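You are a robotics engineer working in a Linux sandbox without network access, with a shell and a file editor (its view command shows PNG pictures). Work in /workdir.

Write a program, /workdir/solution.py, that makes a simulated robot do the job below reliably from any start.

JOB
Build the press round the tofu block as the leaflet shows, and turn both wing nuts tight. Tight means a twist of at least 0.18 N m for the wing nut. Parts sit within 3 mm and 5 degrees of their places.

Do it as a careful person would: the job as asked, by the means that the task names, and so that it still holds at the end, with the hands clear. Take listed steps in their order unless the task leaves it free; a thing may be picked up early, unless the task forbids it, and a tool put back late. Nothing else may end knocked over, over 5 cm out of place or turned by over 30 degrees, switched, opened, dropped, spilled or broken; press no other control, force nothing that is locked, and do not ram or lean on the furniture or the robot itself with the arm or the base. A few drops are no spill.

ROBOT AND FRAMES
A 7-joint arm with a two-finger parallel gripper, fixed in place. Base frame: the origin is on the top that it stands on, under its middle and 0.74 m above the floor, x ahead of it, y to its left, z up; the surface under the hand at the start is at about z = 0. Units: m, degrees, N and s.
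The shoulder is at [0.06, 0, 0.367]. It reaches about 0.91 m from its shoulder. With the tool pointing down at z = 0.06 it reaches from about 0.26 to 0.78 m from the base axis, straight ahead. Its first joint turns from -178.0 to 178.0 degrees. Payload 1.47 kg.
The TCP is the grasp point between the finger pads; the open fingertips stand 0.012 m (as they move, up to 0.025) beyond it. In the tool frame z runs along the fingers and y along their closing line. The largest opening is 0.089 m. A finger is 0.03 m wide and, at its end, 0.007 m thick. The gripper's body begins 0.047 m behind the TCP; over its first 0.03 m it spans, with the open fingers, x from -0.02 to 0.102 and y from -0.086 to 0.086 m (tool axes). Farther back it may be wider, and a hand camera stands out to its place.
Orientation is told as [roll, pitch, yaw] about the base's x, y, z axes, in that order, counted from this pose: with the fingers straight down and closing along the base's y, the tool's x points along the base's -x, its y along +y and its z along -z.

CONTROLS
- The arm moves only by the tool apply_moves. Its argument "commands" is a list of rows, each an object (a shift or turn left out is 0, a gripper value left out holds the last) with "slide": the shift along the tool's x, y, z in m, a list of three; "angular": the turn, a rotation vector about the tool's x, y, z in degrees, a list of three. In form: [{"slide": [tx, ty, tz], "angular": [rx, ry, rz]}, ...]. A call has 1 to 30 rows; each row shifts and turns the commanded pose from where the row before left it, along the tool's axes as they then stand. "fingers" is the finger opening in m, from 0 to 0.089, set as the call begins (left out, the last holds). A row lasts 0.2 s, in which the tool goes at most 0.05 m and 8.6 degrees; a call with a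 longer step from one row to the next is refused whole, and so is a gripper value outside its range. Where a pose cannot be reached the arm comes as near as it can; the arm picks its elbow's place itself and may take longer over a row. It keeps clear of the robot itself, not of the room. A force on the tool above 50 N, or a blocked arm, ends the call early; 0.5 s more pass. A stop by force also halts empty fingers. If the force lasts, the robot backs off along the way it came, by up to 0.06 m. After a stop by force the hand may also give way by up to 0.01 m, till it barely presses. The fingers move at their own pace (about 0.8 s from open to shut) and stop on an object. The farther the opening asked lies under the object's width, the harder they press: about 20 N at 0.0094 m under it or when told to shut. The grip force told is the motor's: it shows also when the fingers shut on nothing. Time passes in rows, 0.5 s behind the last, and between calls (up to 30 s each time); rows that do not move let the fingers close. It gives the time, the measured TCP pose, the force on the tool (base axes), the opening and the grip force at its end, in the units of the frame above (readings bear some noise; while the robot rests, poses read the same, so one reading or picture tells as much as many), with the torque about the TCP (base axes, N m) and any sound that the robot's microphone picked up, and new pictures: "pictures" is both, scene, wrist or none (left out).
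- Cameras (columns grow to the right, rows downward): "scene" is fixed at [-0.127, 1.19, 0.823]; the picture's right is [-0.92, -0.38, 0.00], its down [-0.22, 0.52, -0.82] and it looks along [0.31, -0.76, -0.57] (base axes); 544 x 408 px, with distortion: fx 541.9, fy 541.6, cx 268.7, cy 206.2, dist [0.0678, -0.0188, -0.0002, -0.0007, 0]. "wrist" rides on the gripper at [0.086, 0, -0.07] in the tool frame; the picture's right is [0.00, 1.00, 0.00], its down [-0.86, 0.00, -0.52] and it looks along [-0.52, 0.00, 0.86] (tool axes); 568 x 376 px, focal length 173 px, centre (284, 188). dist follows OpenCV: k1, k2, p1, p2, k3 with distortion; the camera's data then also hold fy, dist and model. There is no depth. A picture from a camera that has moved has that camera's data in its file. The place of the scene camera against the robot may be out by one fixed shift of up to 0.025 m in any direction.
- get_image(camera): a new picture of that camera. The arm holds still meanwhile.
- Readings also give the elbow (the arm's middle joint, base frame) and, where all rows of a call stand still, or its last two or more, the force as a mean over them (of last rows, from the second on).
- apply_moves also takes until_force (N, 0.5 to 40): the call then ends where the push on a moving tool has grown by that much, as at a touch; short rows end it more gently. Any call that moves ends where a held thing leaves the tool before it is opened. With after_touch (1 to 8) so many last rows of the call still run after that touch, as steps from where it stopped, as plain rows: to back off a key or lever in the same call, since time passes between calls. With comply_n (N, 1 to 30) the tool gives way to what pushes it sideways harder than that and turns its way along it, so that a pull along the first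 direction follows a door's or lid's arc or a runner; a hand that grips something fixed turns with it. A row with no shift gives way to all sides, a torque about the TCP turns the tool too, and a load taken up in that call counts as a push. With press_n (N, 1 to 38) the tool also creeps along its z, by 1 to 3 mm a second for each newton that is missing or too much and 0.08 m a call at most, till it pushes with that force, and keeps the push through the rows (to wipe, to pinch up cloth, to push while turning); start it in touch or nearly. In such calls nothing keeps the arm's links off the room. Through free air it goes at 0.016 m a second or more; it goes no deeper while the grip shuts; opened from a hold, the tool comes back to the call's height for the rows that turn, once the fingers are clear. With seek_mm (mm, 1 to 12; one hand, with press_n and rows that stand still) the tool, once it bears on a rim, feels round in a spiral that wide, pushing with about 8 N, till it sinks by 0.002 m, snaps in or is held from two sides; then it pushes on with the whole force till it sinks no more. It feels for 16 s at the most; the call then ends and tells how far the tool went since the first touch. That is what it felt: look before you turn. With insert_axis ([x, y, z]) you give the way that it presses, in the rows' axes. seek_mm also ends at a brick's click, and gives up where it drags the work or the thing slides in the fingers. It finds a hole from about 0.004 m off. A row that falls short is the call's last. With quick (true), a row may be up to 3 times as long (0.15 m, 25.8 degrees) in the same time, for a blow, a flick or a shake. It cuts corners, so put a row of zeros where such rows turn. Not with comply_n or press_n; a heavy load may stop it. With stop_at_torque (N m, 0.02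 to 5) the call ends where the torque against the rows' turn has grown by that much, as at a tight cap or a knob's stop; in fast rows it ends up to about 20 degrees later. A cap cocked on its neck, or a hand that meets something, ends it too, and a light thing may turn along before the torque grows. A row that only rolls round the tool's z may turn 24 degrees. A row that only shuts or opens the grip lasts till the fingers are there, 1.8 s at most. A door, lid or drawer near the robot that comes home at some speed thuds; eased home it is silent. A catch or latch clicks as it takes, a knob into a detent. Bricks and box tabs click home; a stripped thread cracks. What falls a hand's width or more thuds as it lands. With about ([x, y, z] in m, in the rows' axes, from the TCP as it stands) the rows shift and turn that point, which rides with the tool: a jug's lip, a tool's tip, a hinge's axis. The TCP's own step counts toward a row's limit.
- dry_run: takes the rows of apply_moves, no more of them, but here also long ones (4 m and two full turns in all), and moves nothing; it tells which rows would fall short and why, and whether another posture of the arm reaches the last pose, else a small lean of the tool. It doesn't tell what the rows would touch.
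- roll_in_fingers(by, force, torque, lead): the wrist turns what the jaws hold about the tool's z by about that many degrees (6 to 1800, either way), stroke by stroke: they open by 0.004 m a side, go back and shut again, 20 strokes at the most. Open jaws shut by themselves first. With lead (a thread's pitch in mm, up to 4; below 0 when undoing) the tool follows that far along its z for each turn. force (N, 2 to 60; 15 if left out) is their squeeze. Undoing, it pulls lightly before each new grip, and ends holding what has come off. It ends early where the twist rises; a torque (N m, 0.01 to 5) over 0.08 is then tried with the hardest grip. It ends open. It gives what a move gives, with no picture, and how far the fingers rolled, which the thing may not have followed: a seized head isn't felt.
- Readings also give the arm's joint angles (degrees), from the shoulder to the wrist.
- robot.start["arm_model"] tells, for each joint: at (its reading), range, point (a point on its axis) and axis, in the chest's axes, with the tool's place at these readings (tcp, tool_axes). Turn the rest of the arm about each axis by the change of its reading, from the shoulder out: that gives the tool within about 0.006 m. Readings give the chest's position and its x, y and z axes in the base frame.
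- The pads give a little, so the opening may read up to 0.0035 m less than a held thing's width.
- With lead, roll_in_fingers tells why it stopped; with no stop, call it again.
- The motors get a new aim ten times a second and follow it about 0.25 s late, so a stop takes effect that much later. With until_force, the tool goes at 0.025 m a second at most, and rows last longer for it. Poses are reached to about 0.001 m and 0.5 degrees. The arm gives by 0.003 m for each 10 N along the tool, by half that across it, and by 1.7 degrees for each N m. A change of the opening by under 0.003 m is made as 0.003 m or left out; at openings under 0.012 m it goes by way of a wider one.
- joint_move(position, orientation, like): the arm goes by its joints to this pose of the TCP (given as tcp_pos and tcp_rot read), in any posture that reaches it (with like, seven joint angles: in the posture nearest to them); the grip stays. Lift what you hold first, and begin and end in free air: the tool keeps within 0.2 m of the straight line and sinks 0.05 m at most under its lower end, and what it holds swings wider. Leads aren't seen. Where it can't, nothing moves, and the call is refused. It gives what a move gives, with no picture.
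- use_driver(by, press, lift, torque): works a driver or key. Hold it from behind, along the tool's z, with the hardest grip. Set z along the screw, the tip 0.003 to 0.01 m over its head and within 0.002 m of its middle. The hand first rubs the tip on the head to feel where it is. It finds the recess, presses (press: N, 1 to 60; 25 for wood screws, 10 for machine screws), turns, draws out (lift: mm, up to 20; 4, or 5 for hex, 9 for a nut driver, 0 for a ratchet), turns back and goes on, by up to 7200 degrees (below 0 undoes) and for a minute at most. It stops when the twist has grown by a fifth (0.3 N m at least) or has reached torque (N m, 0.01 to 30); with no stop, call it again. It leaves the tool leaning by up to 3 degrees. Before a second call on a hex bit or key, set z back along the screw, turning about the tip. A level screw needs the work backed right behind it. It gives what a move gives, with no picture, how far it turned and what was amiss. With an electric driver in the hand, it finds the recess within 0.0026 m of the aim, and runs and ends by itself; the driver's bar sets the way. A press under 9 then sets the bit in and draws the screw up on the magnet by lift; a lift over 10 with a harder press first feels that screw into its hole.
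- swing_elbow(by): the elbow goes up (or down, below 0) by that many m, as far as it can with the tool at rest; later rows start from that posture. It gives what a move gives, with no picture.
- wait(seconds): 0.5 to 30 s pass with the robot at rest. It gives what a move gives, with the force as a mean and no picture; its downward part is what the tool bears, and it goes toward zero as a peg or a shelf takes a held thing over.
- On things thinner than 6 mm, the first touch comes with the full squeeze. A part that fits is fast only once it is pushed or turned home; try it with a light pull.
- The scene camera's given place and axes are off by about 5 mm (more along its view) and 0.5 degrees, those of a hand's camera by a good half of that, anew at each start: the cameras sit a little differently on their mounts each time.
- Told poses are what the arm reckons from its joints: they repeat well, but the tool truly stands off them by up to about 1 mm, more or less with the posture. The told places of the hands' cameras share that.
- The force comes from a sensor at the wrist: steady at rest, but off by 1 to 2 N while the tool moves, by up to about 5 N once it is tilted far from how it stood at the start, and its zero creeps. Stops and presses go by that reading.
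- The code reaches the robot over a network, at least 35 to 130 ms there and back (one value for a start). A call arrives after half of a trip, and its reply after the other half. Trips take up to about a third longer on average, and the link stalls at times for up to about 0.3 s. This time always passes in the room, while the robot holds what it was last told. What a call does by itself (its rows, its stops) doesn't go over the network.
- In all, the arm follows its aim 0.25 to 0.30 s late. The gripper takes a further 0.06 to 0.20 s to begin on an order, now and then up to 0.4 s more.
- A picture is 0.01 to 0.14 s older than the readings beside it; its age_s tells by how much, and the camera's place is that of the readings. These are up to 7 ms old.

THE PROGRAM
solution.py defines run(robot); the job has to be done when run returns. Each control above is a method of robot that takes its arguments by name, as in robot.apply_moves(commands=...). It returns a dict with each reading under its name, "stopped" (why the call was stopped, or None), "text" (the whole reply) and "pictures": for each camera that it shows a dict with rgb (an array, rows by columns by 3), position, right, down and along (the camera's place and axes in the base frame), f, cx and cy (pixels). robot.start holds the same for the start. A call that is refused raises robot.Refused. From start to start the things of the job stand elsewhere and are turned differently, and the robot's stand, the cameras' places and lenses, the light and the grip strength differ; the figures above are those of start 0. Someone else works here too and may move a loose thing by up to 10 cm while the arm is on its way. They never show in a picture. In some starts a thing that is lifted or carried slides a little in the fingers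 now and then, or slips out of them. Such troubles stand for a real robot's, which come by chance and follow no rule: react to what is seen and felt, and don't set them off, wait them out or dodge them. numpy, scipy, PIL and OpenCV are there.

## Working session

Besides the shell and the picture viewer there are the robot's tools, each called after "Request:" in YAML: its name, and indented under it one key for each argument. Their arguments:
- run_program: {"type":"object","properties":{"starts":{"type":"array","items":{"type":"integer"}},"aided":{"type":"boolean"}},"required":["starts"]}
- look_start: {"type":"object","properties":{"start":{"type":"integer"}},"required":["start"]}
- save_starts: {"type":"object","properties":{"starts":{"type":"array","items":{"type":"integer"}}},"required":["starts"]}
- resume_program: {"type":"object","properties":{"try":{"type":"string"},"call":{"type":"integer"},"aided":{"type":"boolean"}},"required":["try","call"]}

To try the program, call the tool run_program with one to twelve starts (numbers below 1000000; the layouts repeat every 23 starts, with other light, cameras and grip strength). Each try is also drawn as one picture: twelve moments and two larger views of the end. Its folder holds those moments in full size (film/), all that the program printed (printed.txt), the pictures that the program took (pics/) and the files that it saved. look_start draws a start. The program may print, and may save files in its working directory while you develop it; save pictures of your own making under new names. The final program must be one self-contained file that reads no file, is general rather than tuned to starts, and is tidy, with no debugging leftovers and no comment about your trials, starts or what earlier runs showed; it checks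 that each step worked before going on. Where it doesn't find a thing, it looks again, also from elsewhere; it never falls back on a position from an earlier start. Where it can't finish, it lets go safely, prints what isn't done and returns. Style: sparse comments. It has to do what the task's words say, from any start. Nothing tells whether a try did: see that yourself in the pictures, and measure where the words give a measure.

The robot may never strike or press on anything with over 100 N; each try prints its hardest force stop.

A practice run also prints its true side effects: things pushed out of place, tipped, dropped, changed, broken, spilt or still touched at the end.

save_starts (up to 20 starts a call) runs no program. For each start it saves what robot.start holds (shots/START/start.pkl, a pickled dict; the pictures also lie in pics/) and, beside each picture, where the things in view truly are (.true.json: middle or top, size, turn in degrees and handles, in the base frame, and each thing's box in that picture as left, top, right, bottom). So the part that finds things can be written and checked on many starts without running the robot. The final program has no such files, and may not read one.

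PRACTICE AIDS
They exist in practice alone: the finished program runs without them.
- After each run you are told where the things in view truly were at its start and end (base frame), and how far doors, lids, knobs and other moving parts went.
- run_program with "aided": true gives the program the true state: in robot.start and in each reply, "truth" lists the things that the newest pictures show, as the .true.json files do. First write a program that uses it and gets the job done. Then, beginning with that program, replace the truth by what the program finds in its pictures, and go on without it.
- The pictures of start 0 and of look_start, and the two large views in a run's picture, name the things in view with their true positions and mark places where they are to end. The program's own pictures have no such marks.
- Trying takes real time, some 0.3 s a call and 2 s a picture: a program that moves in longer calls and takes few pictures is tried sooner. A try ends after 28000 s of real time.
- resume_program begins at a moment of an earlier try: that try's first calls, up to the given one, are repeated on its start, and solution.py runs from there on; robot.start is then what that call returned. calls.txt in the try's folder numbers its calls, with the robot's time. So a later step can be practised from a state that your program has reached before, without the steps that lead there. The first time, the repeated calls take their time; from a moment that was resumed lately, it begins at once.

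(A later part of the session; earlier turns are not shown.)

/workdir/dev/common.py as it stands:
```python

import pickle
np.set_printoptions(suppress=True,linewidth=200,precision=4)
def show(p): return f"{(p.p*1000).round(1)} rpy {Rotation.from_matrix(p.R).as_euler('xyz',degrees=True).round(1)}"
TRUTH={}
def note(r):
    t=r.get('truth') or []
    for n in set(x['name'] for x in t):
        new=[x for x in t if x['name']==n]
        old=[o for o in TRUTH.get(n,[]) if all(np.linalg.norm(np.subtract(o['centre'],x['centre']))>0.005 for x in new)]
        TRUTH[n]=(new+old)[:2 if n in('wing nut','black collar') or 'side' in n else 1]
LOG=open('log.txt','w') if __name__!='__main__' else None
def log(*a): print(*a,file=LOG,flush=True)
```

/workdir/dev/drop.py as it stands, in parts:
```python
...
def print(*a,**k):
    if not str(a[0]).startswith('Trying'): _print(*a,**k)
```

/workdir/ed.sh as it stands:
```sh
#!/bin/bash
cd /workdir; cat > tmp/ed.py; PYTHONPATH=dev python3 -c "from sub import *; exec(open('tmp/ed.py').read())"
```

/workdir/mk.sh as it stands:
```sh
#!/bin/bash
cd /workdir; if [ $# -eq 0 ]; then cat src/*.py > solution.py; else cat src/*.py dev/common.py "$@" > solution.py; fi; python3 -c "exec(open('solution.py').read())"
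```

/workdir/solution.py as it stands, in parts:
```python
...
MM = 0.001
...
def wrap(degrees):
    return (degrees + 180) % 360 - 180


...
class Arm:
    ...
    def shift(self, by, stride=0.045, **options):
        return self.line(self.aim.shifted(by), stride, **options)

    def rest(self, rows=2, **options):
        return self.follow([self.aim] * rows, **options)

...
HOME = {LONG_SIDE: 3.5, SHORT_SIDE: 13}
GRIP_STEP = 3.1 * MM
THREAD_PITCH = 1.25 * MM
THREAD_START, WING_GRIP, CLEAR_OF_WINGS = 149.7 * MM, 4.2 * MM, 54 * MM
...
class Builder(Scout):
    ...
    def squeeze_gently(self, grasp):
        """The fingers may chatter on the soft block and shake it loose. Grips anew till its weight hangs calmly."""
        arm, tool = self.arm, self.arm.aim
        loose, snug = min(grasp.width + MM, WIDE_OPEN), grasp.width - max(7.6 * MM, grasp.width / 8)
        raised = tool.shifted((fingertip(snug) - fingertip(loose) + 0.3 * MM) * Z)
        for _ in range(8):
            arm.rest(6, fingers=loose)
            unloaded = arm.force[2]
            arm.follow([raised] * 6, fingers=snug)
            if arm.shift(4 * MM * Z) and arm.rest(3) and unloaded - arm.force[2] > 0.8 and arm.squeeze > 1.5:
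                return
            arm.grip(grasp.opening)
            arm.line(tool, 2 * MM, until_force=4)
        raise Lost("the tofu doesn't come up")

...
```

```bash
cd /workdir; cat src/c_fit.py src/c_gind.py src/e_bench.py
```

```text
# ---------------------------------------------------------------- pictures and edge fitting

def silhouette(shape, outlines):
    mask = np.zeros(shape, np.uint8)
    for outline in outlines:
        cv2.fillConvexPoly(mask, cv2.convexHull((np.clip(outline, -9999, 9999) * 8).astype(np.int32)), 1, shift=3)
    return mask


def steepest(image):
    return np.percentile(np.hypot(*np.gradient(image[:len(image) * 2 // 3].mean(2))), 98) + 1e-9


class View:
    """A wrist picture with the pose of the camera that took it."""

    def __init__(self, picture, camera, tool, opening):
        self.rgb, self.camera, self.tool, self.opening = picture["rgb"], camera, tool, opening
        self.focal, self.middle = picture["f"], np.array([picture["cx"], picture["cy"]]) - 0.5
        self.tone = cv2.GaussianBlur(self.rgb.astype(np.float32) + 25, (0, 0), 0.6)
        sharpness = steepest(np.log(self.tone)) / steepest(cv2.GaussianBlur(np.log(self.tone), (0, 0), 1.5))
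        self.gain = np.clip((1.9 / sharpness) ** 2, 1, 1.8)  # Makes up for a soft lens.
        self.colours = np.log(self.tone) @ np.float32([[1, 0, 0], [-1, 1, 1], [0, -1, 0]])
        hand = [self.project(tool(piece)) for piece in finger_pieces(opening) + [box(30, 50, (-80, -50))]]
        self.clear = 1 - cv2.dilate(silhouette(self.rgb.shape[:2], hand), np.ones((5, 5)))

    def project(self, points):
        local = (np.asarray(points) - self.camera.p) @ self.camera.R
        return self.middle + self.focal * local[..., :2] / np.maximum(local[..., 2:], 1e-4)

    def cast(self, points, z):
        """Where the lines of sight through the points meet a level."""
        eye = self.camera.p
        return eye + (points - eye) * (eye[2] - z) / np.maximum(eye[2] - points[:, 2:], 0.01)

    def on_table(self, pixels):
        return self.cast(self.camera(np.column_stack([(pixels - self.middle) / self.focal, np.ones(len(pixels))])), 0)

    def covered(self, things):
        """A mask of the pixels that the things take up."""
        return silhouette(self.clear.shape, [self.project(pose(piece)) for kind, pose in things for piece in kind.pieces
                                             if self.camera.inv()(pose(piece))[:, 2].min() > 0])

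    def shows(self, pixels, border=3):
        size = np.array(self.clear.shape[::-1])
        inside = np.all((pixels >= border) & (pixels <= size - 1 - border), axis=-1)
        at = np.clip(pixels, 0, size - 1).round().astype(int)
        return inside & (self.clear[at[..., 1], at[..., 0]] > 0)

    def sees(self, points, things):
        """Which of the points are in the picture and not hidden by the things."""
        seen = self.shows(self.project(points))
        for kind, pose in things:
            seen[seen] = ~kind.hides(pose.inv()(points[seen]), pose.inv()(self.camera.p))
        return seen


def sample(image, pixels):
    pixels = np.clip(pixels, -9, 9999).astype(np.float32)
    return cv2.remap(image, pixels[..., 0], pixels[..., 1], cv2.INTER_LINEAR, borderMode=cv2.BORDER_REPLICATE)


class Edges:
    """The edge points of a posed solid that a view shows, and the picture's edges next to them."""

    def __init__(self, view, solid, pose, others, reach):
        index = solid.edges_seen_from(pose.inv()(view.camera.p))
        points = pose(solid.points[index])
        keep = view.sees(points, others)
        self.view, self.index, self.points = view, index[keep], points[keep]
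        self.pixels = view.project(self.points)
        run = view.project(self.points + solid.stretches[self.index] @ pose.R.T / 2) - self.pixels
        self.length = np.minimum(np.linalg.norm(run, axis=1), 1.5)
        self.normals = unit(run)[:, ::-1] * [1, -1]
        self.offset = self.strength = np.zeros(len(run))
        if len(run):
            self._search(unit(run), solid.kind[self.index], reach)

    def _search(self, run, kind, reach):
        steps = np.arange(-2 * reach - 4, 2 * reach + 5) / 2
        line = self.pixels[:, None] + steps[:, None] * self.normals[:, None]
        tone = sum(sample(self.view.tone, line + k * run[:, None]) for k in (-1, 0, 1))
        tone /= np.sqrt(tone.mean(1, keepdims=True) * tone.min(1, keepdims=True))
        step = np.sqrt(((tone[:, 4:-2] - tone[:, 2:-4]) ** 2).mean(2))
        ridge = (tone[:, 3:-3] - (tone[:, 6:] + tone[:, :-6]) / 2).mean(2)
        response = np.where(kind[:, None] == STEP, step, np.maximum(ridge * kind[:, None], 0))
        before, at, after, steps = response[:, :-2], response[:, 1:-1], response[:, 2:], steps[4:-4]
        peaks = at * ((at >= before) & (at > after))
        best = np.arange(len(at)), (np.minimum(peaks, 0.08) * np.exp(-(steps / reach) ** 2)).argmax(1)
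        bend = np.maximum(2 * at[best] - before[best] - after[best], 1e-9)
        self.offset = steps[best[1]] + np.clip((after[best] - before[best]) / bend / 4, -0.25, 0.25)
        self.strength = np.clip((peaks[best] * self.view.gain - 0.012) / 0.04, 0, 1)

    def slopes(self):
        """How many pixels each point moves across its edge for a metre along each axis."""
        camera = self.view.camera
        local = (self.points - camera.p) @ camera.R
        back = -(self.normals * local[:, :2]).sum(1, keepdims=True) / local[:, 2:]
        return np.hstack([self.normals, back]) * self.view.focal / local[:, 2:] @ camera.R.T

    def agreement(self, within=0.8):
        return self.strength * np.exp(-(self.offset / within) ** 2)


def edges_of_group(view, solid, pose, riders, others, reach):
    group = [(solid, pose)] + [(kind, pose @ offset) for kind, offset in riders]
    return [Edges(view, *member, [*others, *group[:i], *group[i + 1:]], reach) for i, member in enumerate(group)]


def robust_step(jacobian, offsets, weights, stiffness, pull, scale):
    step = np.zeros(len(pull))
    for _ in range(4):
        w = weights / (1 + ((offsets - jacobian @ step) / scale) ** 2) ** 2
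        step = np.linalg.solve(jacobian.T * w @ jacobian + stiffness, jacobian.T * w @ offsets - stiffness @ pull)
    return step


def nudged(pose, step):
    return Pose(pose.p + step[:3], cv2.Rodrigues(step[3:6])[0] @ pose.R)


FREE = (20, 20, 20, 30, 30, 30)
FLAT = (20, 20, 0.1, 0.01, 0.01, 30)
TIPPED = (20, 20, 0.3, 8, 8, 30)
PROPPED = (20, 20, 6, 10, 10, 30)
SEATED = (5, 5, 1, 1.5, 1.5, 10)


def fit(solid, pose, views, others=(), slack=FREE, reaches=(6, 4, 3, 2, 2), axes=np.eye(3), riders=()):
    """Moves a solid, with the things that ride on it, onto the pictures' edges.

    slack is its freedom along and about the axes (mm, degrees).
    Returns the pose and the share of the edges that the pictures bear out."""
    frame = np.kron(np.eye(2), axes)
    stiffness = frame @ np.diag((np.array(slack) * np.repeat([MM, np.pi / 180], 3)) ** -2.0) @ frame.T
    moved, score = np.zeros(6), 0.0
    for reach in reaches if views else ():
        found = [edges for view in views for edges in edges_of_group(view, solid, pose, riders, others, reach)]
        points, slopes, offsets, length, strength, agreement = (
            np.concatenate(c) for c in zip(*[(e.points, e.slopes(), e.offset, e.length, e.strength, e.agreement())
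                                             for e in found]))
        if len(points) < 12:
            return pose, 0.0
        step = robust_step(np.hstack([slopes, np.cross(points - pose.p, slopes)]), offsets, length * strength,
                           stiffness, moved, reach / 2)
        pose, moved, score = nudged(pose, step), moved + step, agreement @ length / length.sum()
    return pose, score


def calibrate(base, seat, views, reaches=(5, 4, 3, 3, 2, 2, 2, 2)):
    """Fits the base and the camera's seat on its mount together. Returns both, and the fit's score."""
    slack = np.array([*FLAT, 5, 5, 8, 0.7, 0.7, 0.7]) * np.tile(np.repeat([MM, np.pi / 180], 3), 2)
    cameras, score = [view.camera for view in views], 0.0
    moved = np.concatenate([np.zeros(6), seat.p, cv2.Rodrigues(seat.R)[0].ravel()])
    for reach in reaches:
        rows = []
        for view, camera in zip(views, cameras):
            eye = view.camera = camera @ seat
            e = Edges(view, BASE, base, (), reach)
            slopes = e.slopes()
            jacobian = [slopes, np.cross(e.points - base.p, slopes),
                        -slopes @ eye.R, -np.cross(e.points - eye.p, slopes) @ eye.R]
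            rows.append((np.hstack(jacobian), e.offset, e.length, e.strength, e.agreement()))
        jacobian, offsets, length, strength, agreement = map(np.concatenate, zip(*rows))
        step = robust_step(jacobian, offsets, length * strength, np.diag(slack ** -2.0), moved, reach / 2)
        base, seat, moved = nudged(base, step), nudged(seat, step[6:]), moved + step
        score = agreement @ length / length.sum()
    for view, camera in zip(views, cameras):
        view.camera = camera
    return base, seat, score


def best_fit(solid, starts, views, *settings, **options):
    """The fit from the first of several poses, unless one from another is clearly better."""
    fits = [fit(solid, start, views, *settings, **options) for start in starts]
    best = max(fits, key=second)
    return best if best[1] > fits[0][1] + 0.04 else fits[0]


def by_bores(pose, views, others=()):
    """Slides the bar along its length till its bores lie on dark spots. Returns the pose, and how dark they are."""
    shifts = np.arange(-45, 46)[:, None] * MM * X
    total, weight = 0.3, 3
    for view, x in itertools.product(views, (-STUD_X, STUD_X)):
        face = np.copysign(8, pose.inv()(view.camera.p)[2])
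        inner, outer = (pose(circle(x, radius, face, 8) + shifts[:, None]) for radius in (2, 9))
        within, around = (sample(view.colours, view.project(ring))[..., 2] for ring in (inner, outer))
        size = np.prod(np.ptp(view.project(inner), axis=1), axis=1)
        worth = np.minimum(4 * size, 15) * view.sees(inner[:, 0], others)
        total, weight = total + worth * np.clip(np.sort(around)[:, 1] - within.mean(1), 0, 1), weight + worth
    best = np.argmax(total / weight - 2 * np.abs(shifts[:, 0]))
    return pose @ Pose(shifts[best]), (total / weight)[best]


def way_out(tool):
    """The steepest direction in which the pads slide off a part."""
    return unit(Z - tool.y * tool.y[2])


def fit_in_hand(kind, pose, view):
    """Fits a held part, which can slide down and swivel between the pads."""
    tool, up = view.tool, way_out(view.tool)
    across, slack = np.cross(tool.y, up), (3, 0.5, 2, 0.5, 3, 0.5)
    slides = [0 * up, -5 * up, -10 * up]
    if kind is not NUT:
        faces = [np.cross(np.cross(pose.z, tool.y), pose.z), pose.z] if kind is COLLAR else pose.R.T
        face = max(faces, key=lambda axis: abs(axis @ tool.y))
        pose = pose.turned(swing(face * np.sign(face @ tool.y), tool.y), tool.p)
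        pose, slack = pose.shifted(tool.y * (tool.y @ (tool.p - pose.p))), (3, 0.5, 1, 0.3, 1, 0.5)
    if kind in (NUT, COLLAR) and abs(pose.z[2]) > 0.95:
        slack = 0.3, 0.3, 2, 0.3, 0.7, 0.5
    if kind is LONG_SIDE and abs(pose.y @ tool.y) > 0.9:
        slack = 1, 0.5, 1, 0.2, 0.2, 0.5
    if kind is SHORT_SIDE and abs(pose.y @ tool.y) > 0.9:
        slack, slides = (0.5, 0.5, 1, 0.2, 0.2, 0.5), slides[:1]
    starts = [pose.shifted(slide * MM) for slide in slides]
    if kind is BAR:
        starts += [pose.turned(turn(tool.y, swivel), tool.p) for swivel in (-4, 4)]
        starts = [start @ Pose(shift * MM * X) for start in starts for shift in (0, -4, 4)]
        starts += [by_bores(pose, [view])[0]]
    return best_fit(kind, starts, [view], slack=slack, axes=np.stack([across, tool.y, up], 1))


# ---------------------------------------------------------------- finding things

def level_grid(spot, z, cell, half):
    ticks = np.arange(-half, half + 1) * cell
    return np.stack(np.broadcast_arrays(spot[0] + ticks, spot[1] + ticks[:, None], z), -1)


def views_of(spot, views, count=3, spread=0.03):
    """The views that show a spot best."""
    around = spot + spread * np.array([0 * X, X, -X, Y, -Y])
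    worth = [view.shows(view.project(around)).mean() ** 2 / np.linalg.norm(view.camera.p - spot) for view in views]
    return [views[i] for i in np.argsort(worth)[::-1][:count] if worth[i] > 0.4]


def apart(found, distance, angle=360):
    """The scored poses that aren't like a better one, best first."""
    kept = []
    for score, pose in sorted(found, key=lambda item: -item[0]):
        if all(pose.distance(other) > distance or pose.angle(other) > angle for other in kept):
            kept.append(pose)
            yield score, pose


def base_sightings(view, cell=2.5 * MM):
    """Where a view shows the base's white outline between its two dark grooves."""
    pattern = np.zeros((281, 281), np.float32)
    for tone, x, y in (0.8, 45, 29), (0, 43, 27), (-1, 75, (31, 41)), (-1, 75, (-41, -31)):
        pattern[silhouette(pattern.shape, [box(x, y, (0,))[:, :2] * 4 / cell + 140]) > 0] = tone
    grid = level_grid(view.tool.p, BASE_TOP * MM, cell, 150)
    tone = sample(view.colours[..., 2], view.project(grid))
    detail = (tone - cv2.GaussianBlur(tone, (0, 0), 3)) * view.shows(view.project(grid))
    for yaw in range(0, 180, 3):
        turned = cv2.warpAffine(pattern, cv2.getRotationMatrix2D((140, 140), -yaw, 1), pattern.shape)
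        turned = cv2.GaussianBlur(turned, (0, 0), 3)[::4, ::4]
        match = cv2.matchTemplate(detail, turned - cv2.GaussianBlur(turned, (0, 0), 3), cv2.TM_CCORR)
        _, best, _, at = cv2.minMaxLoc(match / np.sqrt(cv2.blur(detail ** 2, (61, 61)) + 1e-3)[35:-35, 35:-35])
        yield best, Pose(grid[at[1] + 35, at[0] + 35], turn(Z, yaw)).at_height(0)


def rough_calibration(views):
    """The base's pose and the shift of the camera on its mount that explain where each view shows the base."""
    apparent = [best_fit(BASE, [pose for _, pose in itertools.islice(apart(base_sightings(view), 2 * MM, 2), 4)],
                         [view], slack=(20, 20, 10, 0.01, 0.01, 30))[0] for view in views]
    effects = np.vstack([np.column_stack([X, Y, -view.camera.R]) for view in views])
    solution = np.linalg.lstsq(effects, np.concatenate([pose.p for pose in apparent]), rcond=None)[0]
    return Pose([*solution[:2], 0], apparent[0].R), Pose(solution[2:])


def press_sightings(base, riders, views):
    """For each turn of the base, the shift that best lays its edges and its riders' on the pictures' edges."""
    shifts, yaws, scores = level_grid(0 * X, 0, 4 * MM, 30).reshape(-1, 1, 3), range(-30, 31, 3), 0
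    for view in views:
        found = edges_of_group(view, BASE, base, riders, (), 1)
        points, normals = (np.vstack(column)[::4] for column in zip(*[(e.points, e.normals) for e in found]))
        slope = np.dstack(np.gradient(cv2.GaussianBlur(view.colours[..., 2], (0, 0), 1))[::-1])
        across = (dot(sample(slope, view.project((points - base.p) @ turn(Z, -yaw) + base.p + shifts)), normals)
                  for yaw in yaws)
        scores = scores + np.array([np.minimum(np.abs(values), 0.04).mean((1, 2)) for values in across])
< truncated lines 284-290 >
...0.4), np.ones((3, 3)))


def sightings(kind, rests, views, spot, radius, ignored=()):
    """For each way a thing could rest near a spot, the place where its outline best encloses its colour."""
    sizes = np.sort(kind.high - kind.low)
    cell = np.clip(np.sqrt(sizes[1] * sizes[2]) / 20, 1.8 * MM, 8 * MM)
    half, play = int(1.25 * kind.radius / cell) + 4, int(radius / cell) + 1
    level = spot[2] + 0.01
    grid = level_grid(spot, level, cell, half + play)
    pixels = [view.project(grid) for view in views]
    seen = np.float32([view.shows(at, 0) for view, at in zip(views, pixels)])
    maps = np.float32([kind.likeness(sample(view.colours, at)) * (1 - sample(view.covered(ignored), at))
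                       for view, at in zip(views, pixels)])
    seen /= np.maximum(seen.sum(0), 1)
    maps *= seen
    if not views or cv2.blur(maps.sum(0), (5, 5))[half:-half, half:-half].max() < 0.15:
        return
    spots = seen * [dark_spots(sample(view.colours, at)[..., 2]) for view, at in zip(views, pixels)]
    for rest, period in rests:
        height = spot[2] - (kind.corners @ rest[2]).min()
        for yaw in np.arange(0, period, 15 if kind.radius < 0.06 else 7.5):
            pose, contrast = Pose([*spot[:2], height], turn(Z, yaw) @ rest), 0
            for view, alike, dark in zip(views, maps, spots):
                shadows = [view.cast(pose(piece), level) for piece in kind.pieces]
                inside = silhouette((2 * half + 1,) * 2, [(s - spot)[:, :2] / cell + half for s in shadows])
                rim = inside - cv2.erode(inside, np.ones((9, 9)))
                ring = cv2.dilate(inside, np.ones((7, 7))) - inside
                kernel = np.float32(rim / max(rim.sum(), 1) - ring / max(ring.sum(), 1))
                contrast = contrast + cv2.matchTemplate(alike, kernel, cv2.TM_CCORR)
                if kind is BAR:
                    mouths = pose(box(STUD_X, (0,), (np.copysign(8, pose.inv()(view.camera.p)[2]),)))
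                    for x, y in np.clip((view.cast(mouths, level) - spot)[:, :2] / cell + half, 0, 2 * half):
                        contrast = contrast + dark[round(y):, round(x):][:2 * play + 1, :2 * play + 1]
            _, best, _, at = cv2.minMaxLoc(contrast)
            yield best, pose.shifted(np.array([at[0] - play, at[1] - play, 0]) * cell)


def colour_contrast(kind, pose, views, ignored, backdrop):
    """How much more a posed thing has its colour than its surroundings do, where no backdrop shows through."""
    sums = np.zeros((2, 3))
    for view in views:
        inside = view.covered([(kind, pose)])
        ring = cv2.dilate(inside, np.ones((7, 7))) & ~inside & ~view.covered(ignored)
        for total, mask in zip(sums, (inside, ring)):
            pixels = np.argwhere(mask & view.clear)
            stride = len(pixels) // 500 + 1
            pixels = pixels[::stride]
            plain = pixels[view.sees(view.on_table(pixels[:, ::-1]), backdrop)]
            total += stride * np.array([kind.likeness(view.colours[tuple(plain.T)]).sum(), len(plain), len(pixels)])
    within, around = sums[:, 0] / np.maximum(sums[:, 1], 0.4 * sums[:, 2] + 1)
    return within - around


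def lookalikes(kind, things):
    return [thing for thing in things if thing.kind in SEATS and kind.likeness(np.array(thing.kind.colour)) > 0.1]


# ---------------------------------------------------------------- what lies where

SURE = 0.3


class Thing:
    def __init__(self, kind, pose):
        self.kind, self.pose = kind, pose

    def __iter__(self):
        return iter((self.kind, self.pose))

    top = property(lambda self: self.pose(self.kind.corners)[:, 2].max())


def clearance(points, things):
    return min(kind.distance(pose.inv()(points)).min() for kind, pose in things)


class Bench:
    def __init__(self, base):
        self.base = Thing(BASE, base)
        self.boards, self.fixtures, self.loose, self.seated = [], [Thing(ROBOT_STAND, Pose())], [], []
        self.leads = {kind: [] for kind in SEATS}  # scored poses at which missing parts were sighted from afar
        self.phantoms = []  # things that seemed to be there, but weren't from close by

    def things(self, but=None):
        return [t for t in [self.base] + self.fixtures + self.loose + self.seated if t is not but]

    def backdrop(self):
        """The things whose looks may pass for a part."""
        return [Thing(STUDS, self.base.pose)] + [thing for thing in self.fixtures if thing.kind is not HOLDERS]

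    def floor(self, points, margin=0.0):
        """The height of the table, board or base plate under the points. margin widens the latter two."""
        level = np.zeros(np.shape(points)[:-1])
        for kind, pose in self.boards + [self.base]:
            size = kind.pieces[0].max(0)
            within = np.all(np.abs(pose.inv()(points))[..., :2] < size[:2] + margin, axis=-1)
            level = np.where(within, size[2], level)
        return level

    def riders(self):
        return [(kind, self.base.pose.inv() @ pose) for kind, pose in self.seated]

    def fit_press(self, starts, views, hidden_by=()):
        """Follows the press by all its parts, then by the base's own edges. Returns how sure that is."""
        pose, score = best_fit(BASE, starts, views, hidden_by, FLAT, (5, 3, 2, 2), riders=self.riders())
        if score > SURE:
            self.move_base(pose.at_height(0))
            self.move_base(fit(*self.base, views, [*self.seated, *hidden_by], FLAT, (3, 2, 2))[0])
        return score

    def move_base(self, pose):
        for thing, (_, offset) in zip(self.seated, self.riders()):
            thing.pose = pose @ offset
        self.base.pose = pose

    def find_surroundings(self, views):
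        def best(kind, found):
            return max((fit(kind, pose, views_of(pose.p, views, 4, 0.15), slack=FLAT, reaches=(12, 9, 6, 4, 3, 2))
                        for _, pose in itertools.islice(apart(found, 0.03, 5), 25)),
                       key=lambda result: result[1], default=(None, 0))

        middle = self.base.pose.p
        for kind in RACK, BOARD:
            pose, score = best(kind, sightings(kind, kind.rests, views, middle, 0.5))
            self.boards += [Thing(kind, pose)] * int(score > SURE)
        facing = [(middle + turn(Z, yaw) @ (0.3 * Y), [(turn(Z, yaw), 1)]) for yaw in range(0, 360, 6)]
        pose, score = best(LEAFLET, [s for spot, rests in facing
                                     for s in sightings(LEAFLET, rests, views_of(spot, views, 4, 0.15), spot, 0.1)])
        self.fixtures += [Thing(BACKDROP, pose)] * int(score > SURE)

    def read_rack(self, rack, views):
        """Finds which way round the rack lies, and the sides that stand in its holders."""
        ways = []
        for pose in (rack @ Pose(R=turn(Z, yaw)) for yaw in range(0, 360, 90)):
            holders = Thing(HOLDERS, pose)
            sides = [Thing(kind, kind.resting(pose @ seat(*at), at[2] * MM)) for kind, at in RACK_SLOTS]
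            fits = [self.settle(*side, views_of(side.pose.p, views), [holders] + [s for s in sides if s is not side])
                    for side in sides]
            seen = [Thing(side.kind, place) for side, (score, place) in zip(sides, fits) if score > SURE]
            ways.append((sum(score for score, _ in fits), holders, seen))
        _, holders, seen = max(ways, key=lambda way: way[0])
        self.fixtures.append(holders)
        self.loose += seen

    def settle(self, kind, pose, views, others):
        """Fits a loose thing to the pictures, lying flat or propped up. Returns how sure that is, and the pose."""
        def nearest_other(pose):
            return clearance(pose(kind.surface[::5]), [t for t in others if t.kind not in (BACKDROP, ROBOT_STAND)])

        def height(pose):
            points = pose(kind.surface)
            return (points[:, 2] - self.floor(points, -3 * MM)).min()

        if not views:
            return 0.0, pose
        levels = sorted(set(self.floor(pose(kind.corners * 1.15))) | {float(self.floor(pose.p))},
                        key=lambda level: level != self.floor(pose.p))
        slack = TIPPED if kind is NUT and pose.tilt > 45 else FLAT
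        pose = right_way_up(kind, pose)
        flat = kind.levelled(pose)
        found, score = best_fit(kind, [kind.resting(flat, level) for level in levels], views, others, slack)
        if len(levels) > 1 or nearest_other(pose) < 0.01 or pose.angle(flat) > 20:
            propped, better = best_fit(kind, [pose, found], views, others, PROPPED, (6, 6, 4, 3, 2, 2))
            for _ in range(2):
                if height(propped) < -MM or nearest_other(propped) > 6 * MM:
                    lowered = views[-1].cast(propped.p[None], propped.p[2] - height(propped))[0]
                    propped, better = fit(kind, Pose(lowered, propped.R), views, others, TIPPED, (3, 2, 2))
            if better > score + 0.05 and -3 * MM < min(height(propped), max(nearest_other(propped), 0)) < 6 * MM:
                found, score, slack = propped, better, TIPPED
        for axis in (unit(np.cross(Z, found.x)), found.x)[:1 + (kind is not BAR)] if kind.radius > 0.05 else ():
            starts = [found.shifted(step * MM * axis) for step in (0, -7, 7)]
            found, score = best_fit(kind, starts, views, others, slack, (4, 3, 2, 2))
        if kind is BAR:
            found, contrast = by_bores(found, views, others)
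            found, score = fit(kind, found, views, others, slack, (3, 2, 2))
        else:
            contrast = colour_contrast(kind, found, views, lookalikes(kind, others), self.backdrop())
        return score * np.sqrt(np.clip(contrast / 0.45, 0, 1)), right_way_up(kind, found)

    def vacant(self, pose, but=None):
        """Whether a pose lies on or near the boards, and outside all known things."""
        middle = pose.p[None]
        return clearance(middle, self.boards + [self.base]) < 0.2 and clearance(middle, self.things(but)) > 2 * MM

    def candidates(self, kind, rests, views, spots, radius, but=None, tries=8):
        """Scored poses for things of a kind near the spots, best first."""
        others = self.things(but)
        found = [sighting for spot in spots for sighting in
                 sightings(kind, rests, views_of(spot, views), spot, radius, lookalikes(kind, others))]
        likely = (pose for _, pose in apart(found, kind.radius / 2, 25) if self.vacant(pose, but))
        fitted = [self.settle(kind, pose, views_of(pose.p, views), others) for pose in itertools.islice(likely, tries)]
        return [(score, pose) for score, pose in fitted if score > SURE and self.vacant(pose, but)]

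    def free_seats(self, kind):
        taken = [self.base.pose.inv() @ thing.pose for thing in self.seated if thing.kind is kind]
        return [seat for seat in SEATS[kind] if all(seat.distance(other) > 0.02 for other in taken)]

    def parts_left(self):
        return [kind for kind in SEATS for _ in self.free_seats(kind)]

    def seats_under(self, thing):
        """The free seat in which a part sits, if any. A nut may be anywhere on its thread."""
        kind, pose = thing.kind, self.base.pose.inv() @ thing.pose
        distance, angle = (2.4 * MM, 2) if kind is TOFU else (4.5 * MM, 4)
        if kind is NUT:
            pose = Pose(pose.p - Z * np.clip(pose.p[2] - SEATS[NUT][0].p[2], 0, 8 * MM), swing(Z, pose.z))
        return [seat for seat in self.free_seats(kind)
                if seat.distance(pose) < distance and seat.angle(nearest_twin(kind, pose, seat)) < angle]

    def fit_in_seat(self, kind, seat, views, thing=None):
        """How sure it is that a part sits in or near a seat, and its pose."""
        others, starts = self.things(thing), [self.base.pose @ seat]
        if kind is NUT:
            starts = [starts[0] @ Pose(lift * MM * Z, turn(Z, yaw)) for lift in (0, 3, 7) for yaw in range(0, 180, 20)]
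        if thing:
            starts += [kind.levelled(thing.pose).at_height(seat.p[2])] + [thing.pose] * (kind is not TOFU)
        pose, score = best_fit(kind, starts, views, others, FLAT if kind is TOFU else SEATED, (5, 3, 2, 2))
        if kind is not BAR:
            contrast = colour_contrast(kind, pose, views, lookalikes(kind, others), self.backdrop())
            score *= np.sqrt(np.clip(contrast / (0.15 if kind is SHORT_SIDE else 0.25), 0, 1))
        return score, pose

    def missing(self, kind):
        return len(SEATS[kind]) - sum(thing.kind is kind for thing in self.loose + self.seated)

    def on_floor(self, points):
        return np.column_stack([points[:, :2], self.floor(points)])

    def trust(self, kind, pose):
        """A sighting counts less where an earlier one proved false, or where it may be of a known part."""
        return 0.7 ** sum(thing.kind is kind and thing.pose.distance(pose) < near
                          for things, near in ((self.phantoms, 0.015), (self.loose + self.seated, 0.03))
                          for thing in things)

    def follow_leads(self, sure):
        """Takes the missing parts to be at the best of their sightings, as far as these are sure enough."""
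        for kind, leads in self.leads.items():
            for score, pose in apart([(score * self.trust(kind, pose), pose) for score, pose in leads], 0.02):
                seated = any((self.base.pose @ seat).distance(pose) < 0.015 for seat in self.free_seats(kind))
                if score > sure and self.missing(kind) and (seated or self.vacant(pose)):
                    self.loose.append(Thing(kind, pose))
                    leads[:] = [lead for lead in leads if lead[1].distance(pose) > 0.02]

    def rummage(self, kind, views, spot, radius, but=None):
        """Scored poses for things of a kind that may lie any way up near a spot, or on top of the press."""
        spots = self.on_floor(level_grid(spot, 0, radius * 0.6, int(radius > 0.06)).reshape(-1, 3))
        found = self.candidates(kind, kind.rests, views, spots, min(radius, 0.06), but, 14)
        levels = [0.005]
        if self.base.pose.distance(Pose(spot * [1, 1, 0])) < radius + 0.12:
            levels += [BASE_TOP * MM, *{round(thing.top / 0.02) * 0.02 for thing in self.seated}]
        for level in levels:
            found += self.candidates(kind, TUMBLES, views, [np.append(spot[:2], level)], radius, but, 14)
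        return found

    def take_stock(self, views, sure):
        """Looks for the parts that aren't accounted for: on the boards first, then farther round them."""
        grid = level_grid(self.base.pose.p, 0, 0.12, 7).reshape(-1, 3)
        distance = np.min([np.linalg.norm(grid - pose.p, axis=1) for _, pose in self.boards + [self.base]], axis=0)
        for spots in self.on_floor(grid[distance < 0.22]), self.on_floor(grid[distance < 0.4]):
            for kind in filter(self.missing, SEATS):
                self.leads[kind] += self.candidates(kind, kind.rests, views, spots, 0.06, tries=14 * self.missing(kind))
            self.follow_leads(sure)
```

```bash
cd /workdir/dev; cat t56.py; python3 t56.py 078 078 | cut -c1-200 | head -40; cat tofu2.py | head -50
```

```text
import glob,re,sys
for f in sorted(glob.glob('../runs/*/log.txt')):
    if not sys.argv[1]<=f[8:11]<=sys.argv[2]: continue
    L=open(f).read().split('\n')
    for i,l in enumerate(L):
        if '> take tofu' not in l: continue
        o=[]
        for x in L[i+1:i+12]:
            if x.split()[:1]==['m']: o.append('/'.join(re.search(r' w ([\d.]+) g ([\d.]+)',x).groups())+'!'*('left' in x)); rot=re.findall(r'\[[^\]]*\]',x)[2]
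            if '= inspect' in x: o.append((re.findall(r'TRUE d \[.* ([-\d.]+) *\]',x) or [''])[0]); break
        print(f[8:-8].replace('start',''),round(float(rot.split(',')[1])),*o)
078_101 20 56.2/0.4 48.8/4.6 48.8/4.5 48.8/4.4 48.8/4.8 -3.3
078_12 -15 88.8/0.2 77.5/4.7 77.2/3.5 77.2/3.5 77.2/3.4 -4.1
078_12 -15 88.8/0.1 80.0/2.7 80.4/0.0 80.0/13.9 79.6/7.1! 13.4
078_15 -20 88.6/0.0 78.0/3.6 78.0/3.5 78.0/3.3 78.0/3.2 -5.4
078_33 20 56.0/0.2 48.8/4.8 48.8/5.1 48.8/4.7 48.8/4.4 -4.
078_6 20 56.0/0.2 48.8/4.7 48.8/4.7 48.8/4.9 48.8/4.3 -3.4

def run(robot):
    arm=Arm(robot); home=arm.aim; w0=min(arm.opening,0.089); rng=np.random.default_rng(1); res={}
    def T(): return np.array([x['centre'] for x in robot.get_image(camera='wrist')['truth'] if x['name']=='tofu block'][0])
    t0=t=T()
    for rep in range(_REP):
        for name,up,ws,extra,rows in _VAR:
            arm.line(home.shifted(up*MM*Z+(t-t0)*[1,1,0]+home.y*rng.uniform(-1,1)*MM*(w0<0.08)).turned(turn(Z,rng.uniform(-1,1)),home.p),3*MM); o=[]; ws_=np.array(ws)*MM
            say=lambda: o.append(bool(arm.stopped) or arm.squeeze>6.5)
            for opening,lift in zip(ws_,[0,*(np.diff(fingertip(ws_))+extra*MM)]):
                arm.follow([arm.aim.shifted(lift*Z)]*rows,fingers=opening); say()
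            low=arm.aim
            for _ in range(3):
                ok=arm.line(low.shifted(0.012*Z),4*MM); say()
                if ok: break
            arm.rest(5); say(); t=T(); r=(t-t0)[2]/MM
            res.setdefault(name,[]).append(('X' if r<9 else '!' if any(o[len(ws)-1:]) else '.',arm.squeeze))
            for _ in range(3):
                if arm.line(low.shifted((12.5-r)*MM*Z),3*MM): break
            arm.grip(w0); arm.rest(3)
    for k,v in res.items(): print(k,''.join(x[0] for x in v),min(x[1] for x in v),np.median([x[1] for x in v]))
```

```bash
cd /workdir; ./ed.sh <<'E'
sub('h_build','''GRIP_STEP = 3.1 * MM
''','')
sub('h_build','''            if arm.shift(4 * MM * Z) and arm.rest(3) and unloaded - arm.force[2] > 0.8 and arm.squeeze > 1.5:
                return
''','''            squeeze = arm.squeeze if arm.shift(4 * MM * Z) else 0
            if squeeze > 1.5 and arm.rest(3) and abs(arm.squeeze - squeeze) < 1.5 and unloaded - arm.force[2] > 0.8:
                return
''')
E
./mk.sh; python3 - <<'E'
import re,ast,collections
s=open('/workdir/solution.py').read()
t=ast.parse(s)
names=set()
for n in ast.walk(t):
    if isinstance(n,(ast.FunctionDef,ast.ClassDef)): names.add(n.name)
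    if isinstance(n,ast.Name) and isinstance(n.ctx,ast.Store): names.add(n.id)
    if isinstance(n,ast.Attribute) and isinstance(n.ctx,ast.Store): names.add(n.attr)
    if isinstance(n,ast.arg): names.add(n.arg)
c=collections.Counter(re.findall(r'\w+',s))
print([n for n in names if c[n]<2])
print([i+1 for i,l in enumerate(s.split('\n')) if len(l)>120])
E
cd dev; python3 t56.py 040 078 | awk '{print $1,$2,$(NF-2),$(NF-1),$NF}' | tail -40 | column -c 200
```

```text
['__iter__', '__call__', '__matmul__', 'wrap']
[]bash: column: command not found
```

```bash
cd /workdir; grep -n "wrap" dev/*.py | head; cd dev; python3 t56.py 050 078 | awk '{printf "%s %s %s | ", $1,$(NF-1),$NF} NR%6==0{print ""}'; echo; grep -n "\"\"\"\|#" ../solution.py | wc -l
```

```text
dev/e4.py:17:    ys=sorted([b['yaw']+90,b['yaw']-90],key=lambda y:abs(wrap(y-az)))
dev/e4.py:27:            y=az if 'side' not in n else min([t['yaw'],t['yaw']+180],key=lambda y:abs(wrap(y-az)))
dev/lib1.py:5:def wrap(a): return (a+180)%360-180
dev/lib1.py:25:    return np.array([az,np.hypot(d[0],d[1]),p[2],tilt[0],tilt[1],j7+wrap(roll-j7)])
dev/moved.py:10:                if o and (np.linalg.norm(np.subtract(o['centre'],t['centre']))>0.0025 or abs(wrap(o['yaw']-t['yaw']))>1.5): print(f[14:-10],'v',i,t['name'],(np.subtract(t['centre'],o['centre'])*1000).round(),t['yaw']-o['yaw'])
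dev/t27.py:6:    print(f"r{reach_of(b[0][1]):.2f} side {wrap(heading(b[0][2][:,0])-heading(b[0][1]-SHOULDER)):.0f}:",' | '.join(f(b[i]) for i in (0,4,7,8) if i<len(b)), *{str(d[5])[17:50] for d in b if d[5]})
dev/t53.py:13:    print(f[8:11],s,L and ((T.inv()@L[0].pose).p[:2]*1000).round().astype(int),L and round(wrap(heading(L[0].pose.x)-t['yaw'])),end=' | ')
dev/trace.py:19:def _wrap(cls,name):
dev/trace.py:58:        if callable(_c.__dict__[_n]) and _n not in('__init__','risk','planner','look','rise','room','outline','hand','carry','come_close','finish','aloft','aim_at','check_grip','awkwardness','holding','height_over','release','withdraw','touch_down','parts_left','present_grasp','plan_search'): _wrap(_c,_n)
dev/x0.py:12:        ys=sorted([b['yaw']+90,b['yaw']-90],key=lambda y:abs(wrap(y-az)))
052_10 49.0/5.0 0.3 | 052_14 48.3/5.3 0.1 | 052_3 49.0/4.4 0.3 | 052_5 49.2/4.0 -0.1 | 052_6 48.8/4.8 0.5 | 052_9 48.4/4.8 -0. | 
055_15 77.7/2.8 -0.7 | 055_18 77.5/3.0 -0.1 | 055_19 49.2/4.4 -0.5 | 055_21 49.1/3.5 -0.7 | 055_26 48.3/4.9 -0.4 | 055_33 49.3/7.5! 10.3 | 
055_33 51.2/9.6! 13.4 | 078_101 48.8/4.8 -3.3 | 078_12 77.2/3.4 -4.1 | 078_12 79.6/7.1! 13.4 | 078_15 78.0/3.2 -5.4 | 078_33 48.8/4.4 -4. | 
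078_6 48.8/4.3 -3.4 | 
141
```

```bash
cd /workdir; ./ed.sh <<'E'
sub('a_geom','''def wrap(degrees):
    return (degrees + 180) % 360 - 180


''','')
E
printf '\ndef wrap(d): return (d + 180) %% 360 - 180\n' >> dev/common.py; ./mk.sh; grep -c "" solution.py
```

```text
2010
```

Request:
run_program:
  starts: [106,107,108,109,110,111]

```text
start 106: the program ran to its end; ended at 1316 s after 646 calls; force stops 0; side effects: none; picture: runs/079_start106/film.png
truly, at the start (base frame, m): tofu press base middle [0.408, -0.011, 0.07], turned -130.0 degrees; tofu block middle [0.175, -0.169, 0.028], turned 152.0 degrees; long mould side middle [0.559, 0.292, 0.041], turned -136.0 degrees; short mould side middle [0.664, 0.184, 0.037], turned -136.0 degrees; black collar middle [0.311, -0.136, 0.016], turned 56.0 degrees; long mould side middle [0.611, 0.238, 0.041], turned -136.0 degrees; short mould side middle [0.716, 0.131, 0.037], turned -136.0 degrees; black collar middle [0.136, -0.241, 0.016], turned 83.0 degrees; press lid middle [0.023, -0.291, 0.03], turned -133.0 degrees; press bar middle [0.274, -0.388, 0.018], turned 131.0 degrees; wing nut middle [0.077, -0.342, 0.019], turned 34.0 degrees; green board middle [0.654, 0.223, 0.011], turned -136.0 degrees
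truly, at the end (base frame, m): tofu press base middle [0.406, -0.011, 0.07], turned -130.0 degrees; long mould side middle [0.379, 0.012, 0.051], turned -130.0 degrees; short mould side middle [0.44, 0.029, 0.055], turned -40.0 degrees; black collar middle [0.469, 0.064, 0.126], turned -179.0 degrees; long mould side middle [0.435, -0.034, 0.051], turned -130.0 degrees; short mould side middle [0.373, -0.051, 0.055], turned -40.0 degrees; black collar middle [0.344, -0.086, 0.126], turned -32.0 degrees; press lid middle [0.407, -0.011, 0.084], turned 50.0 degrees; press bar middle [0.406, -0.01, 0.112], turned -130.0 degrees; wing nut middle [0.344, -0.087, 0.143], turned 69.0 degrees; wing nut middle [0.469, 0.064, 0.143], turned -153.0 degrees; teal board middle [0.2, -0.243, 0.005], turned -135.0 degrees; tofu press leaflet middle [0.614, -0.218, 0.133], turned -135.0 degrees
Trying again: the wing nut isn't in the fingers.
The press is built and both wing nuts are tight.

start 107: the program ran to its end; ended at 1559 s after 760 calls; force stops 0; side effects: none; picture: runs/079_start107/film.png
truly, at the start (base frame, m): tofu press base middle [0.34, -0.319, 0.07], turned 179.0 degrees; tofu block middle [0.113, -0.218, 0.028], turned 179.0 degrees; long mould side middle [0.67, -0.198, 0.041], turned -180.0 degrees; short mould side middle [0.67, -0.348, 0.037], turned -180.0 degrees; black collar middle [0.152, -0.389, 0.016], turned -175.0 degrees; long mould side middle [0.67, -0.273, 0.041], turned -180.0 degrees; short mould side middle [0.67, -0.423, 0.037], turned -180.0 degrees; black collar middle [-0.062, -0.456, 0.016], turned -151.0 degrees; press lid middle [-0.091, -0.237, 0.03], turned -163.0 degrees; press bar middle [0.042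, -0.487, 0.017], turned 69.0 degrees; wing nut middle [0.073, -0.316, 0.019], turned -93.0 degrees; wing nut middle [-0.039, -0.386, 0.019], turned -115.0 degrees; green board middle [0.69, -0.313, 0.011], turned -180.0 degrees
truly, at the end (base frame, m): tofu press base middle [0.336, -0.32, 0.07], turned 176.0 degrees; long mould side middle [0.338, -0.284, 0.051], turned 177.0 degrees; short mould side middle [0.387, -0.323, 0.055], turned 86.0 degrees; black collar middle [0.238, -0.315, 0.126], turned 17.0 degrees; long mould side middle [0.333, -0.356, 0.051], turned 177.0 degrees; short mould side middle [0.284, -0.318, 0.055], turned -93.0 degrees; black collar middle [0.433, -0.327, 0.126], turned 178.0 degrees; press lid middle [0.336, -0.32, 0.084], turned -4.0 degrees; press bar middle [0.337, -0.32, 0.112], turned 177.0 degrees; wing nut middle [0.434, -0.327, 0.143], turned -176.0 degrees; wing nut middle [0.238, -0.314, 0.143], turned -55.0 degrees; teal board middle [0.037, -0.312, 0.005], turned 179.0 degrees; tofu press leaflet middle [0.381, -0.596, 0.133], turned -179.0 degrees
Trying again: the arm stopped on its way (the held thing left the tool; the commanded pose is now the measured one).
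Trying again: the wing nut isn't in the fingers.
Trying again: the wing nut isn't in the fingers.
Trying again: the wing nut isn't in the fingers.
Trying again: the fingers didn't get down to the wing nut.
The press is built and both wing nuts are tight.

start 108: the program ran to its end; ended at 1275 s after 653 calls; force stops 0; side effects: none; picture: runs/079_start108/film.png
truly, at the start (base frame, m): tofu press base middle [0.297, 0.288, 0.07], turned -88.0 degrees; tofu block middle [0.251, 0.02, 0.028], turned 42.0 degrees; long mould side middle [0.198, 0.57, 0.041], turned -90.0 degrees; short mould side middle [0.348, 0.57, 0.037], turned -90.0 degrees; black collar middle [0.318, 0.103, 0.016], turned -60.0 degrees; long mould side middle [0.273, 0.57, 0.041], turned -90.0 degrees; short mould side middle [0.423, 0.57, 0.037], turned -90.0 degrees; black collar middle [0.343, -0.025, 0.016], turned -121.0 degrees; press lid middle [0.237, -0.107, 0.03], turned 100.0 degrees; press bar middle [0.413, -0.03, 0.018], turned -90.0 degrees; wing nut middle [0.31, -0.091, 0.019], turned 27.0 degrees; wing nut middle [0.272, -0.212, 0.008], turned -10.0 degrees; tofu press leaflet middle [0.588, 0.28, 0.133], turned -90.0 degrees; green board middle [0.313, 0.59, 0.011], turned -90.0 degrees
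truly, at the end (base frame, m): tofu press base middle [0.296, 0.287, 0.07], turned -89.0 degrees; long mould side middle [0.261, 0.287, 0.051], turned -89.0 degrees; short mould side middle [0.296, 0.339, 0.055], turned -179.0 degrees; black collar middle [0.299, 0.189, 0.126], turned 19.0 degrees; long mould side middle [0.333, 0.288, 0.051], turned -89.0 degrees; short mould side middle [0.298, 0.235, 0.055], turned 1.0 degrees; black collar middle [0.294, 0.385, 0.126], turned 87.0 degrees; press lid middle [0.297, 0.287, 0.084], turned -89.0 degrees; press bar middle [0.297, 0.287, 0.112], turned 91.0 degrees; wing nut middle [0.294, 0.385, 0.143], turned 96.0 degrees; wing nut middle [0.299, 0.189, 0.143], turned 115.0 degrees; teal board middle [0.313, -0.03, 0.005], turned -90.0 degrees; tofu press leaflet middle [0.589, 0.28, 0.133], turned -90.0 degrees; green board middle [0.313, 0.59, 0.011], turned -90.0 degrees
Trying again: the collar isn't where it was.
The press is built and both wing nuts are tight.

start 109: the program ran to its end; ended at 1250 s after 633 calls; force stops 0; side effects: none; picture: runs/079_start109/film.png
truly, at the start (base frame, m): tofu press base middle [0.303, 0.253, 0.07], turned -88.0 degrees; tofu block middle [0.199, -0.009, 0.028], turned -90.0 degrees; long mould side middle [0.197, 0.539, 0.041], turned -89.0 degrees; short mould side middle [0.347, 0.542, 0.037], turned -89.0 degrees; black collar middle [0.281, 0.068, 0.016], turned 132.0 degrees; long mould side middle [0.272, 0.54, 0.041], turned -89.0 degrees; short mould side middle [0.422, 0.544, 0.037], turned -89.0 degrees; black collar middle [0.503, -0.065, 0.006], turned 143.0 degrees; press lid middle [0.227, -0.242, 0.03], turned -47.0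 degrees; press bar middle [0.394, -0.083, 0.018], turned -90.0 degrees; wing nut middle [0.355, -0.115, 0.019], turned -96.0 degrees; wing nut middle [0.393, -0.251, 0.009], turned -96.0 degrees; tofu press leaflet middle [0.595, 0.249, 0.133], turned -92.0 degrees; green board middle [0.312, 0.561, 0.011], turned -89.0 degrees; teal board middle [0.294, -0.083, 0.005], turned -90.0 degrees
truly, at the end (base frame, m): tofu press base middle [0.303, 0.252, 0.07], turned -88.0 degrees; long mould side middle [0.267, 0.251, 0.051], turned -88.0 degrees; short mould side middle [0.301, 0.304, 0.055], turned 2.0 degrees; black collar middle [0.305, 0.153, 0.126], turned -23.0 degrees; long mould side middle [0.339, 0.253, 0.051], turned -88.0 degrees; short mould side middle [0.304, 0.2, 0.055], turned 2.0 degrees; black collar middle [0.3, 0.351, 0.126], turned -81.0 degrees; press lid middle [0.302, 0.253, 0.084], turned 92.0 degrees; press bar middle [0.303, 0.252, 0.112], turned -88.0 degrees; wing nut middle [0.3, 0.35, 0.143], turned -98.0 degrees; wing nut middle [0.305, 0.154, 0.143], turned 69.0 degrees; teal board middle [0.294, -0.083, 0.005], turned -90.0 degrees; tofu press leaflet middle [0.595, 0.249, 0.133], turned -92.0 degrees
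Trying again: the tofu doesn't sit right.
Trying again: the wing nut isn't in the fingers.
The press is built and both wing nuts are tight.

start 110: the program ran to its end; ended at 1043 s after 561 calls; force stops 0; side effects: none; picture: runs/079_start110/film.png
truly, at the start (base frame, m): tofu press base middle [0.342, 0.279, 0.07], turned -88.0 degrees; tofu block middle [0.212, 0.05, 0.028], turned -92.0 degrees; long mould side middle [0.191, 0.582, 0.041], turned -91.0 degrees; short mould side middle [0.341, 0.58, 0.037], turned -91.0 degrees; black collar middle [0.283, 0.123, 0.016], turned -60.0 degrees; long mould side middle [0.266, 0.581, 0.041], turned -91.0 degrees; short mould side middle [0.416, 0.579, 0.037], turned -91.0 degrees; black collar middle [0.272, -0.007, 0.016], turned -92.0 degrees; press lid middle [0.233, -0.118, 0.03], turned 0.0 degrees; press bar middle [0.405, -0.117, 0.018], turned 64.0 degrees; wing nut middle [0.314, -0.068, 0.021], turned -92.0 degrees; wing nut middle [0.31, 0.027, 0.019], turned 84.0 degrees; tofu press leaflet middle [0.598, 0.228, 0.133], turned -89.0 degrees; teal board middle [0.305, -0.028, 0.005], turned -92.0 degrees
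truly, at the end (base frame, m): tofu press base middle [0.342, 0.278, 0.07], turned -88.0 degrees; long mould side middle [0.306, 0.277, 0.051], turned -87.0 degrees; short mould side middle [0.34, 0.33, 0.055], turned 3.0 degrees; black collar middle [0.337, 0.376, 0.126], turned -47.0 degrees; long mould side middle [0.378, 0.28, 0.051], turned -87.0 degrees; short mould side middle [0.344, 0.227, 0.055], turned 3.0 degrees; black collar middle [0.346, 0.181, 0.126], turned 150.0 degrees; press lid middle [0.341, 0.278, 0.084], turned 92.0 degrees; press bar middle [0.342, 0.279, 0.112], turned -87.0 degrees; wing nut middle [0.337, 0.376, 0.143], turned 84.0 degrees; wing nut middle [0.346, 0.18, 0.143], turned 84.0 degrees; tofu press leaflet middle [0.598, 0.228, 0.133], turned -89.0 degrees; teal board middle [0.305, -0.028, 0.005], turned -92.0 degrees
The press is built and both wing nuts are tight.

start 111: the program ran to its end; ended at 1079 s after 558 calls; force stops 0; side effects: none; picture: runs/079_start111/film.png
truly, at the start (base frame, m): tofu press base middle [0.456, 0.058, 0.07], turned -148.0 degrees; tofu block middle [0.273, -0.065, 0.028], turned 39.0 degrees; long mould side middle [0.614, 0.334, 0.041], turned -135.0 degrees; short mould side middle [0.72, 0.228, 0.037], turned -135.0 degrees; black collar middle [0.39, -0.113, 0.016], turned -118.0 degrees; long mould side middle [0.667, 0.281, 0.041], turned -135.0 degrees; short mould side middle [0.773, 0.174, 0.037], turned -135.0 degrees; black collar middle [0.321, -0.171, 0.016], turned -42.0 degrees; press lid middle [0.095, -0.228, 0.03], turned 28.0 degrees; press bar middle [0.316, -0.253, 0.018], turned -136.0 degrees; wing nut middle [0.281, -0.207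, 0.019], turned -172.0 degrees; wing nut middle [0.203, -0.349, 0.019], turned -86.0 degrees
truly, at the end (base frame, m): tofu press base middle [0.456, 0.058, 0.07], turned -149.0 degrees; long mould side middle [0.437, 0.088, 0.051], turned -149.0 degrees; short mould side middle [0.5, 0.084, 0.055], turned -59.0 degrees; black collar middle [0.54, 0.109, 0.126], turned -11.0 degrees; long mould side middle [0.475, 0.027, 0.051], turned -149.0 degrees; short mould side middle [0.412, 0.03, 0.055], turned -58.0 degrees; black collar middle [0.373, 0.007, 0.126], turned 113.0 degrees; press lid middle [0.456, 0.057, 0.084], turned -149.0 degrees; press bar middle [0.457, 0.058, 0.112], turned 31.0 degrees; wing nut middle [0.539, 0.109, 0.143], turned -145.0 degrees; wing nut middle [0.372, 0.007, 0.143], turned 10.0 degrees; teal board middle [0.247, -0.181, 0.005], turned -136.0 degrees; tofu press leaflet middle [0.684, -0.147, 0.133], turned -135.0 degrees
The press is built and both wing nuts are tight.
```

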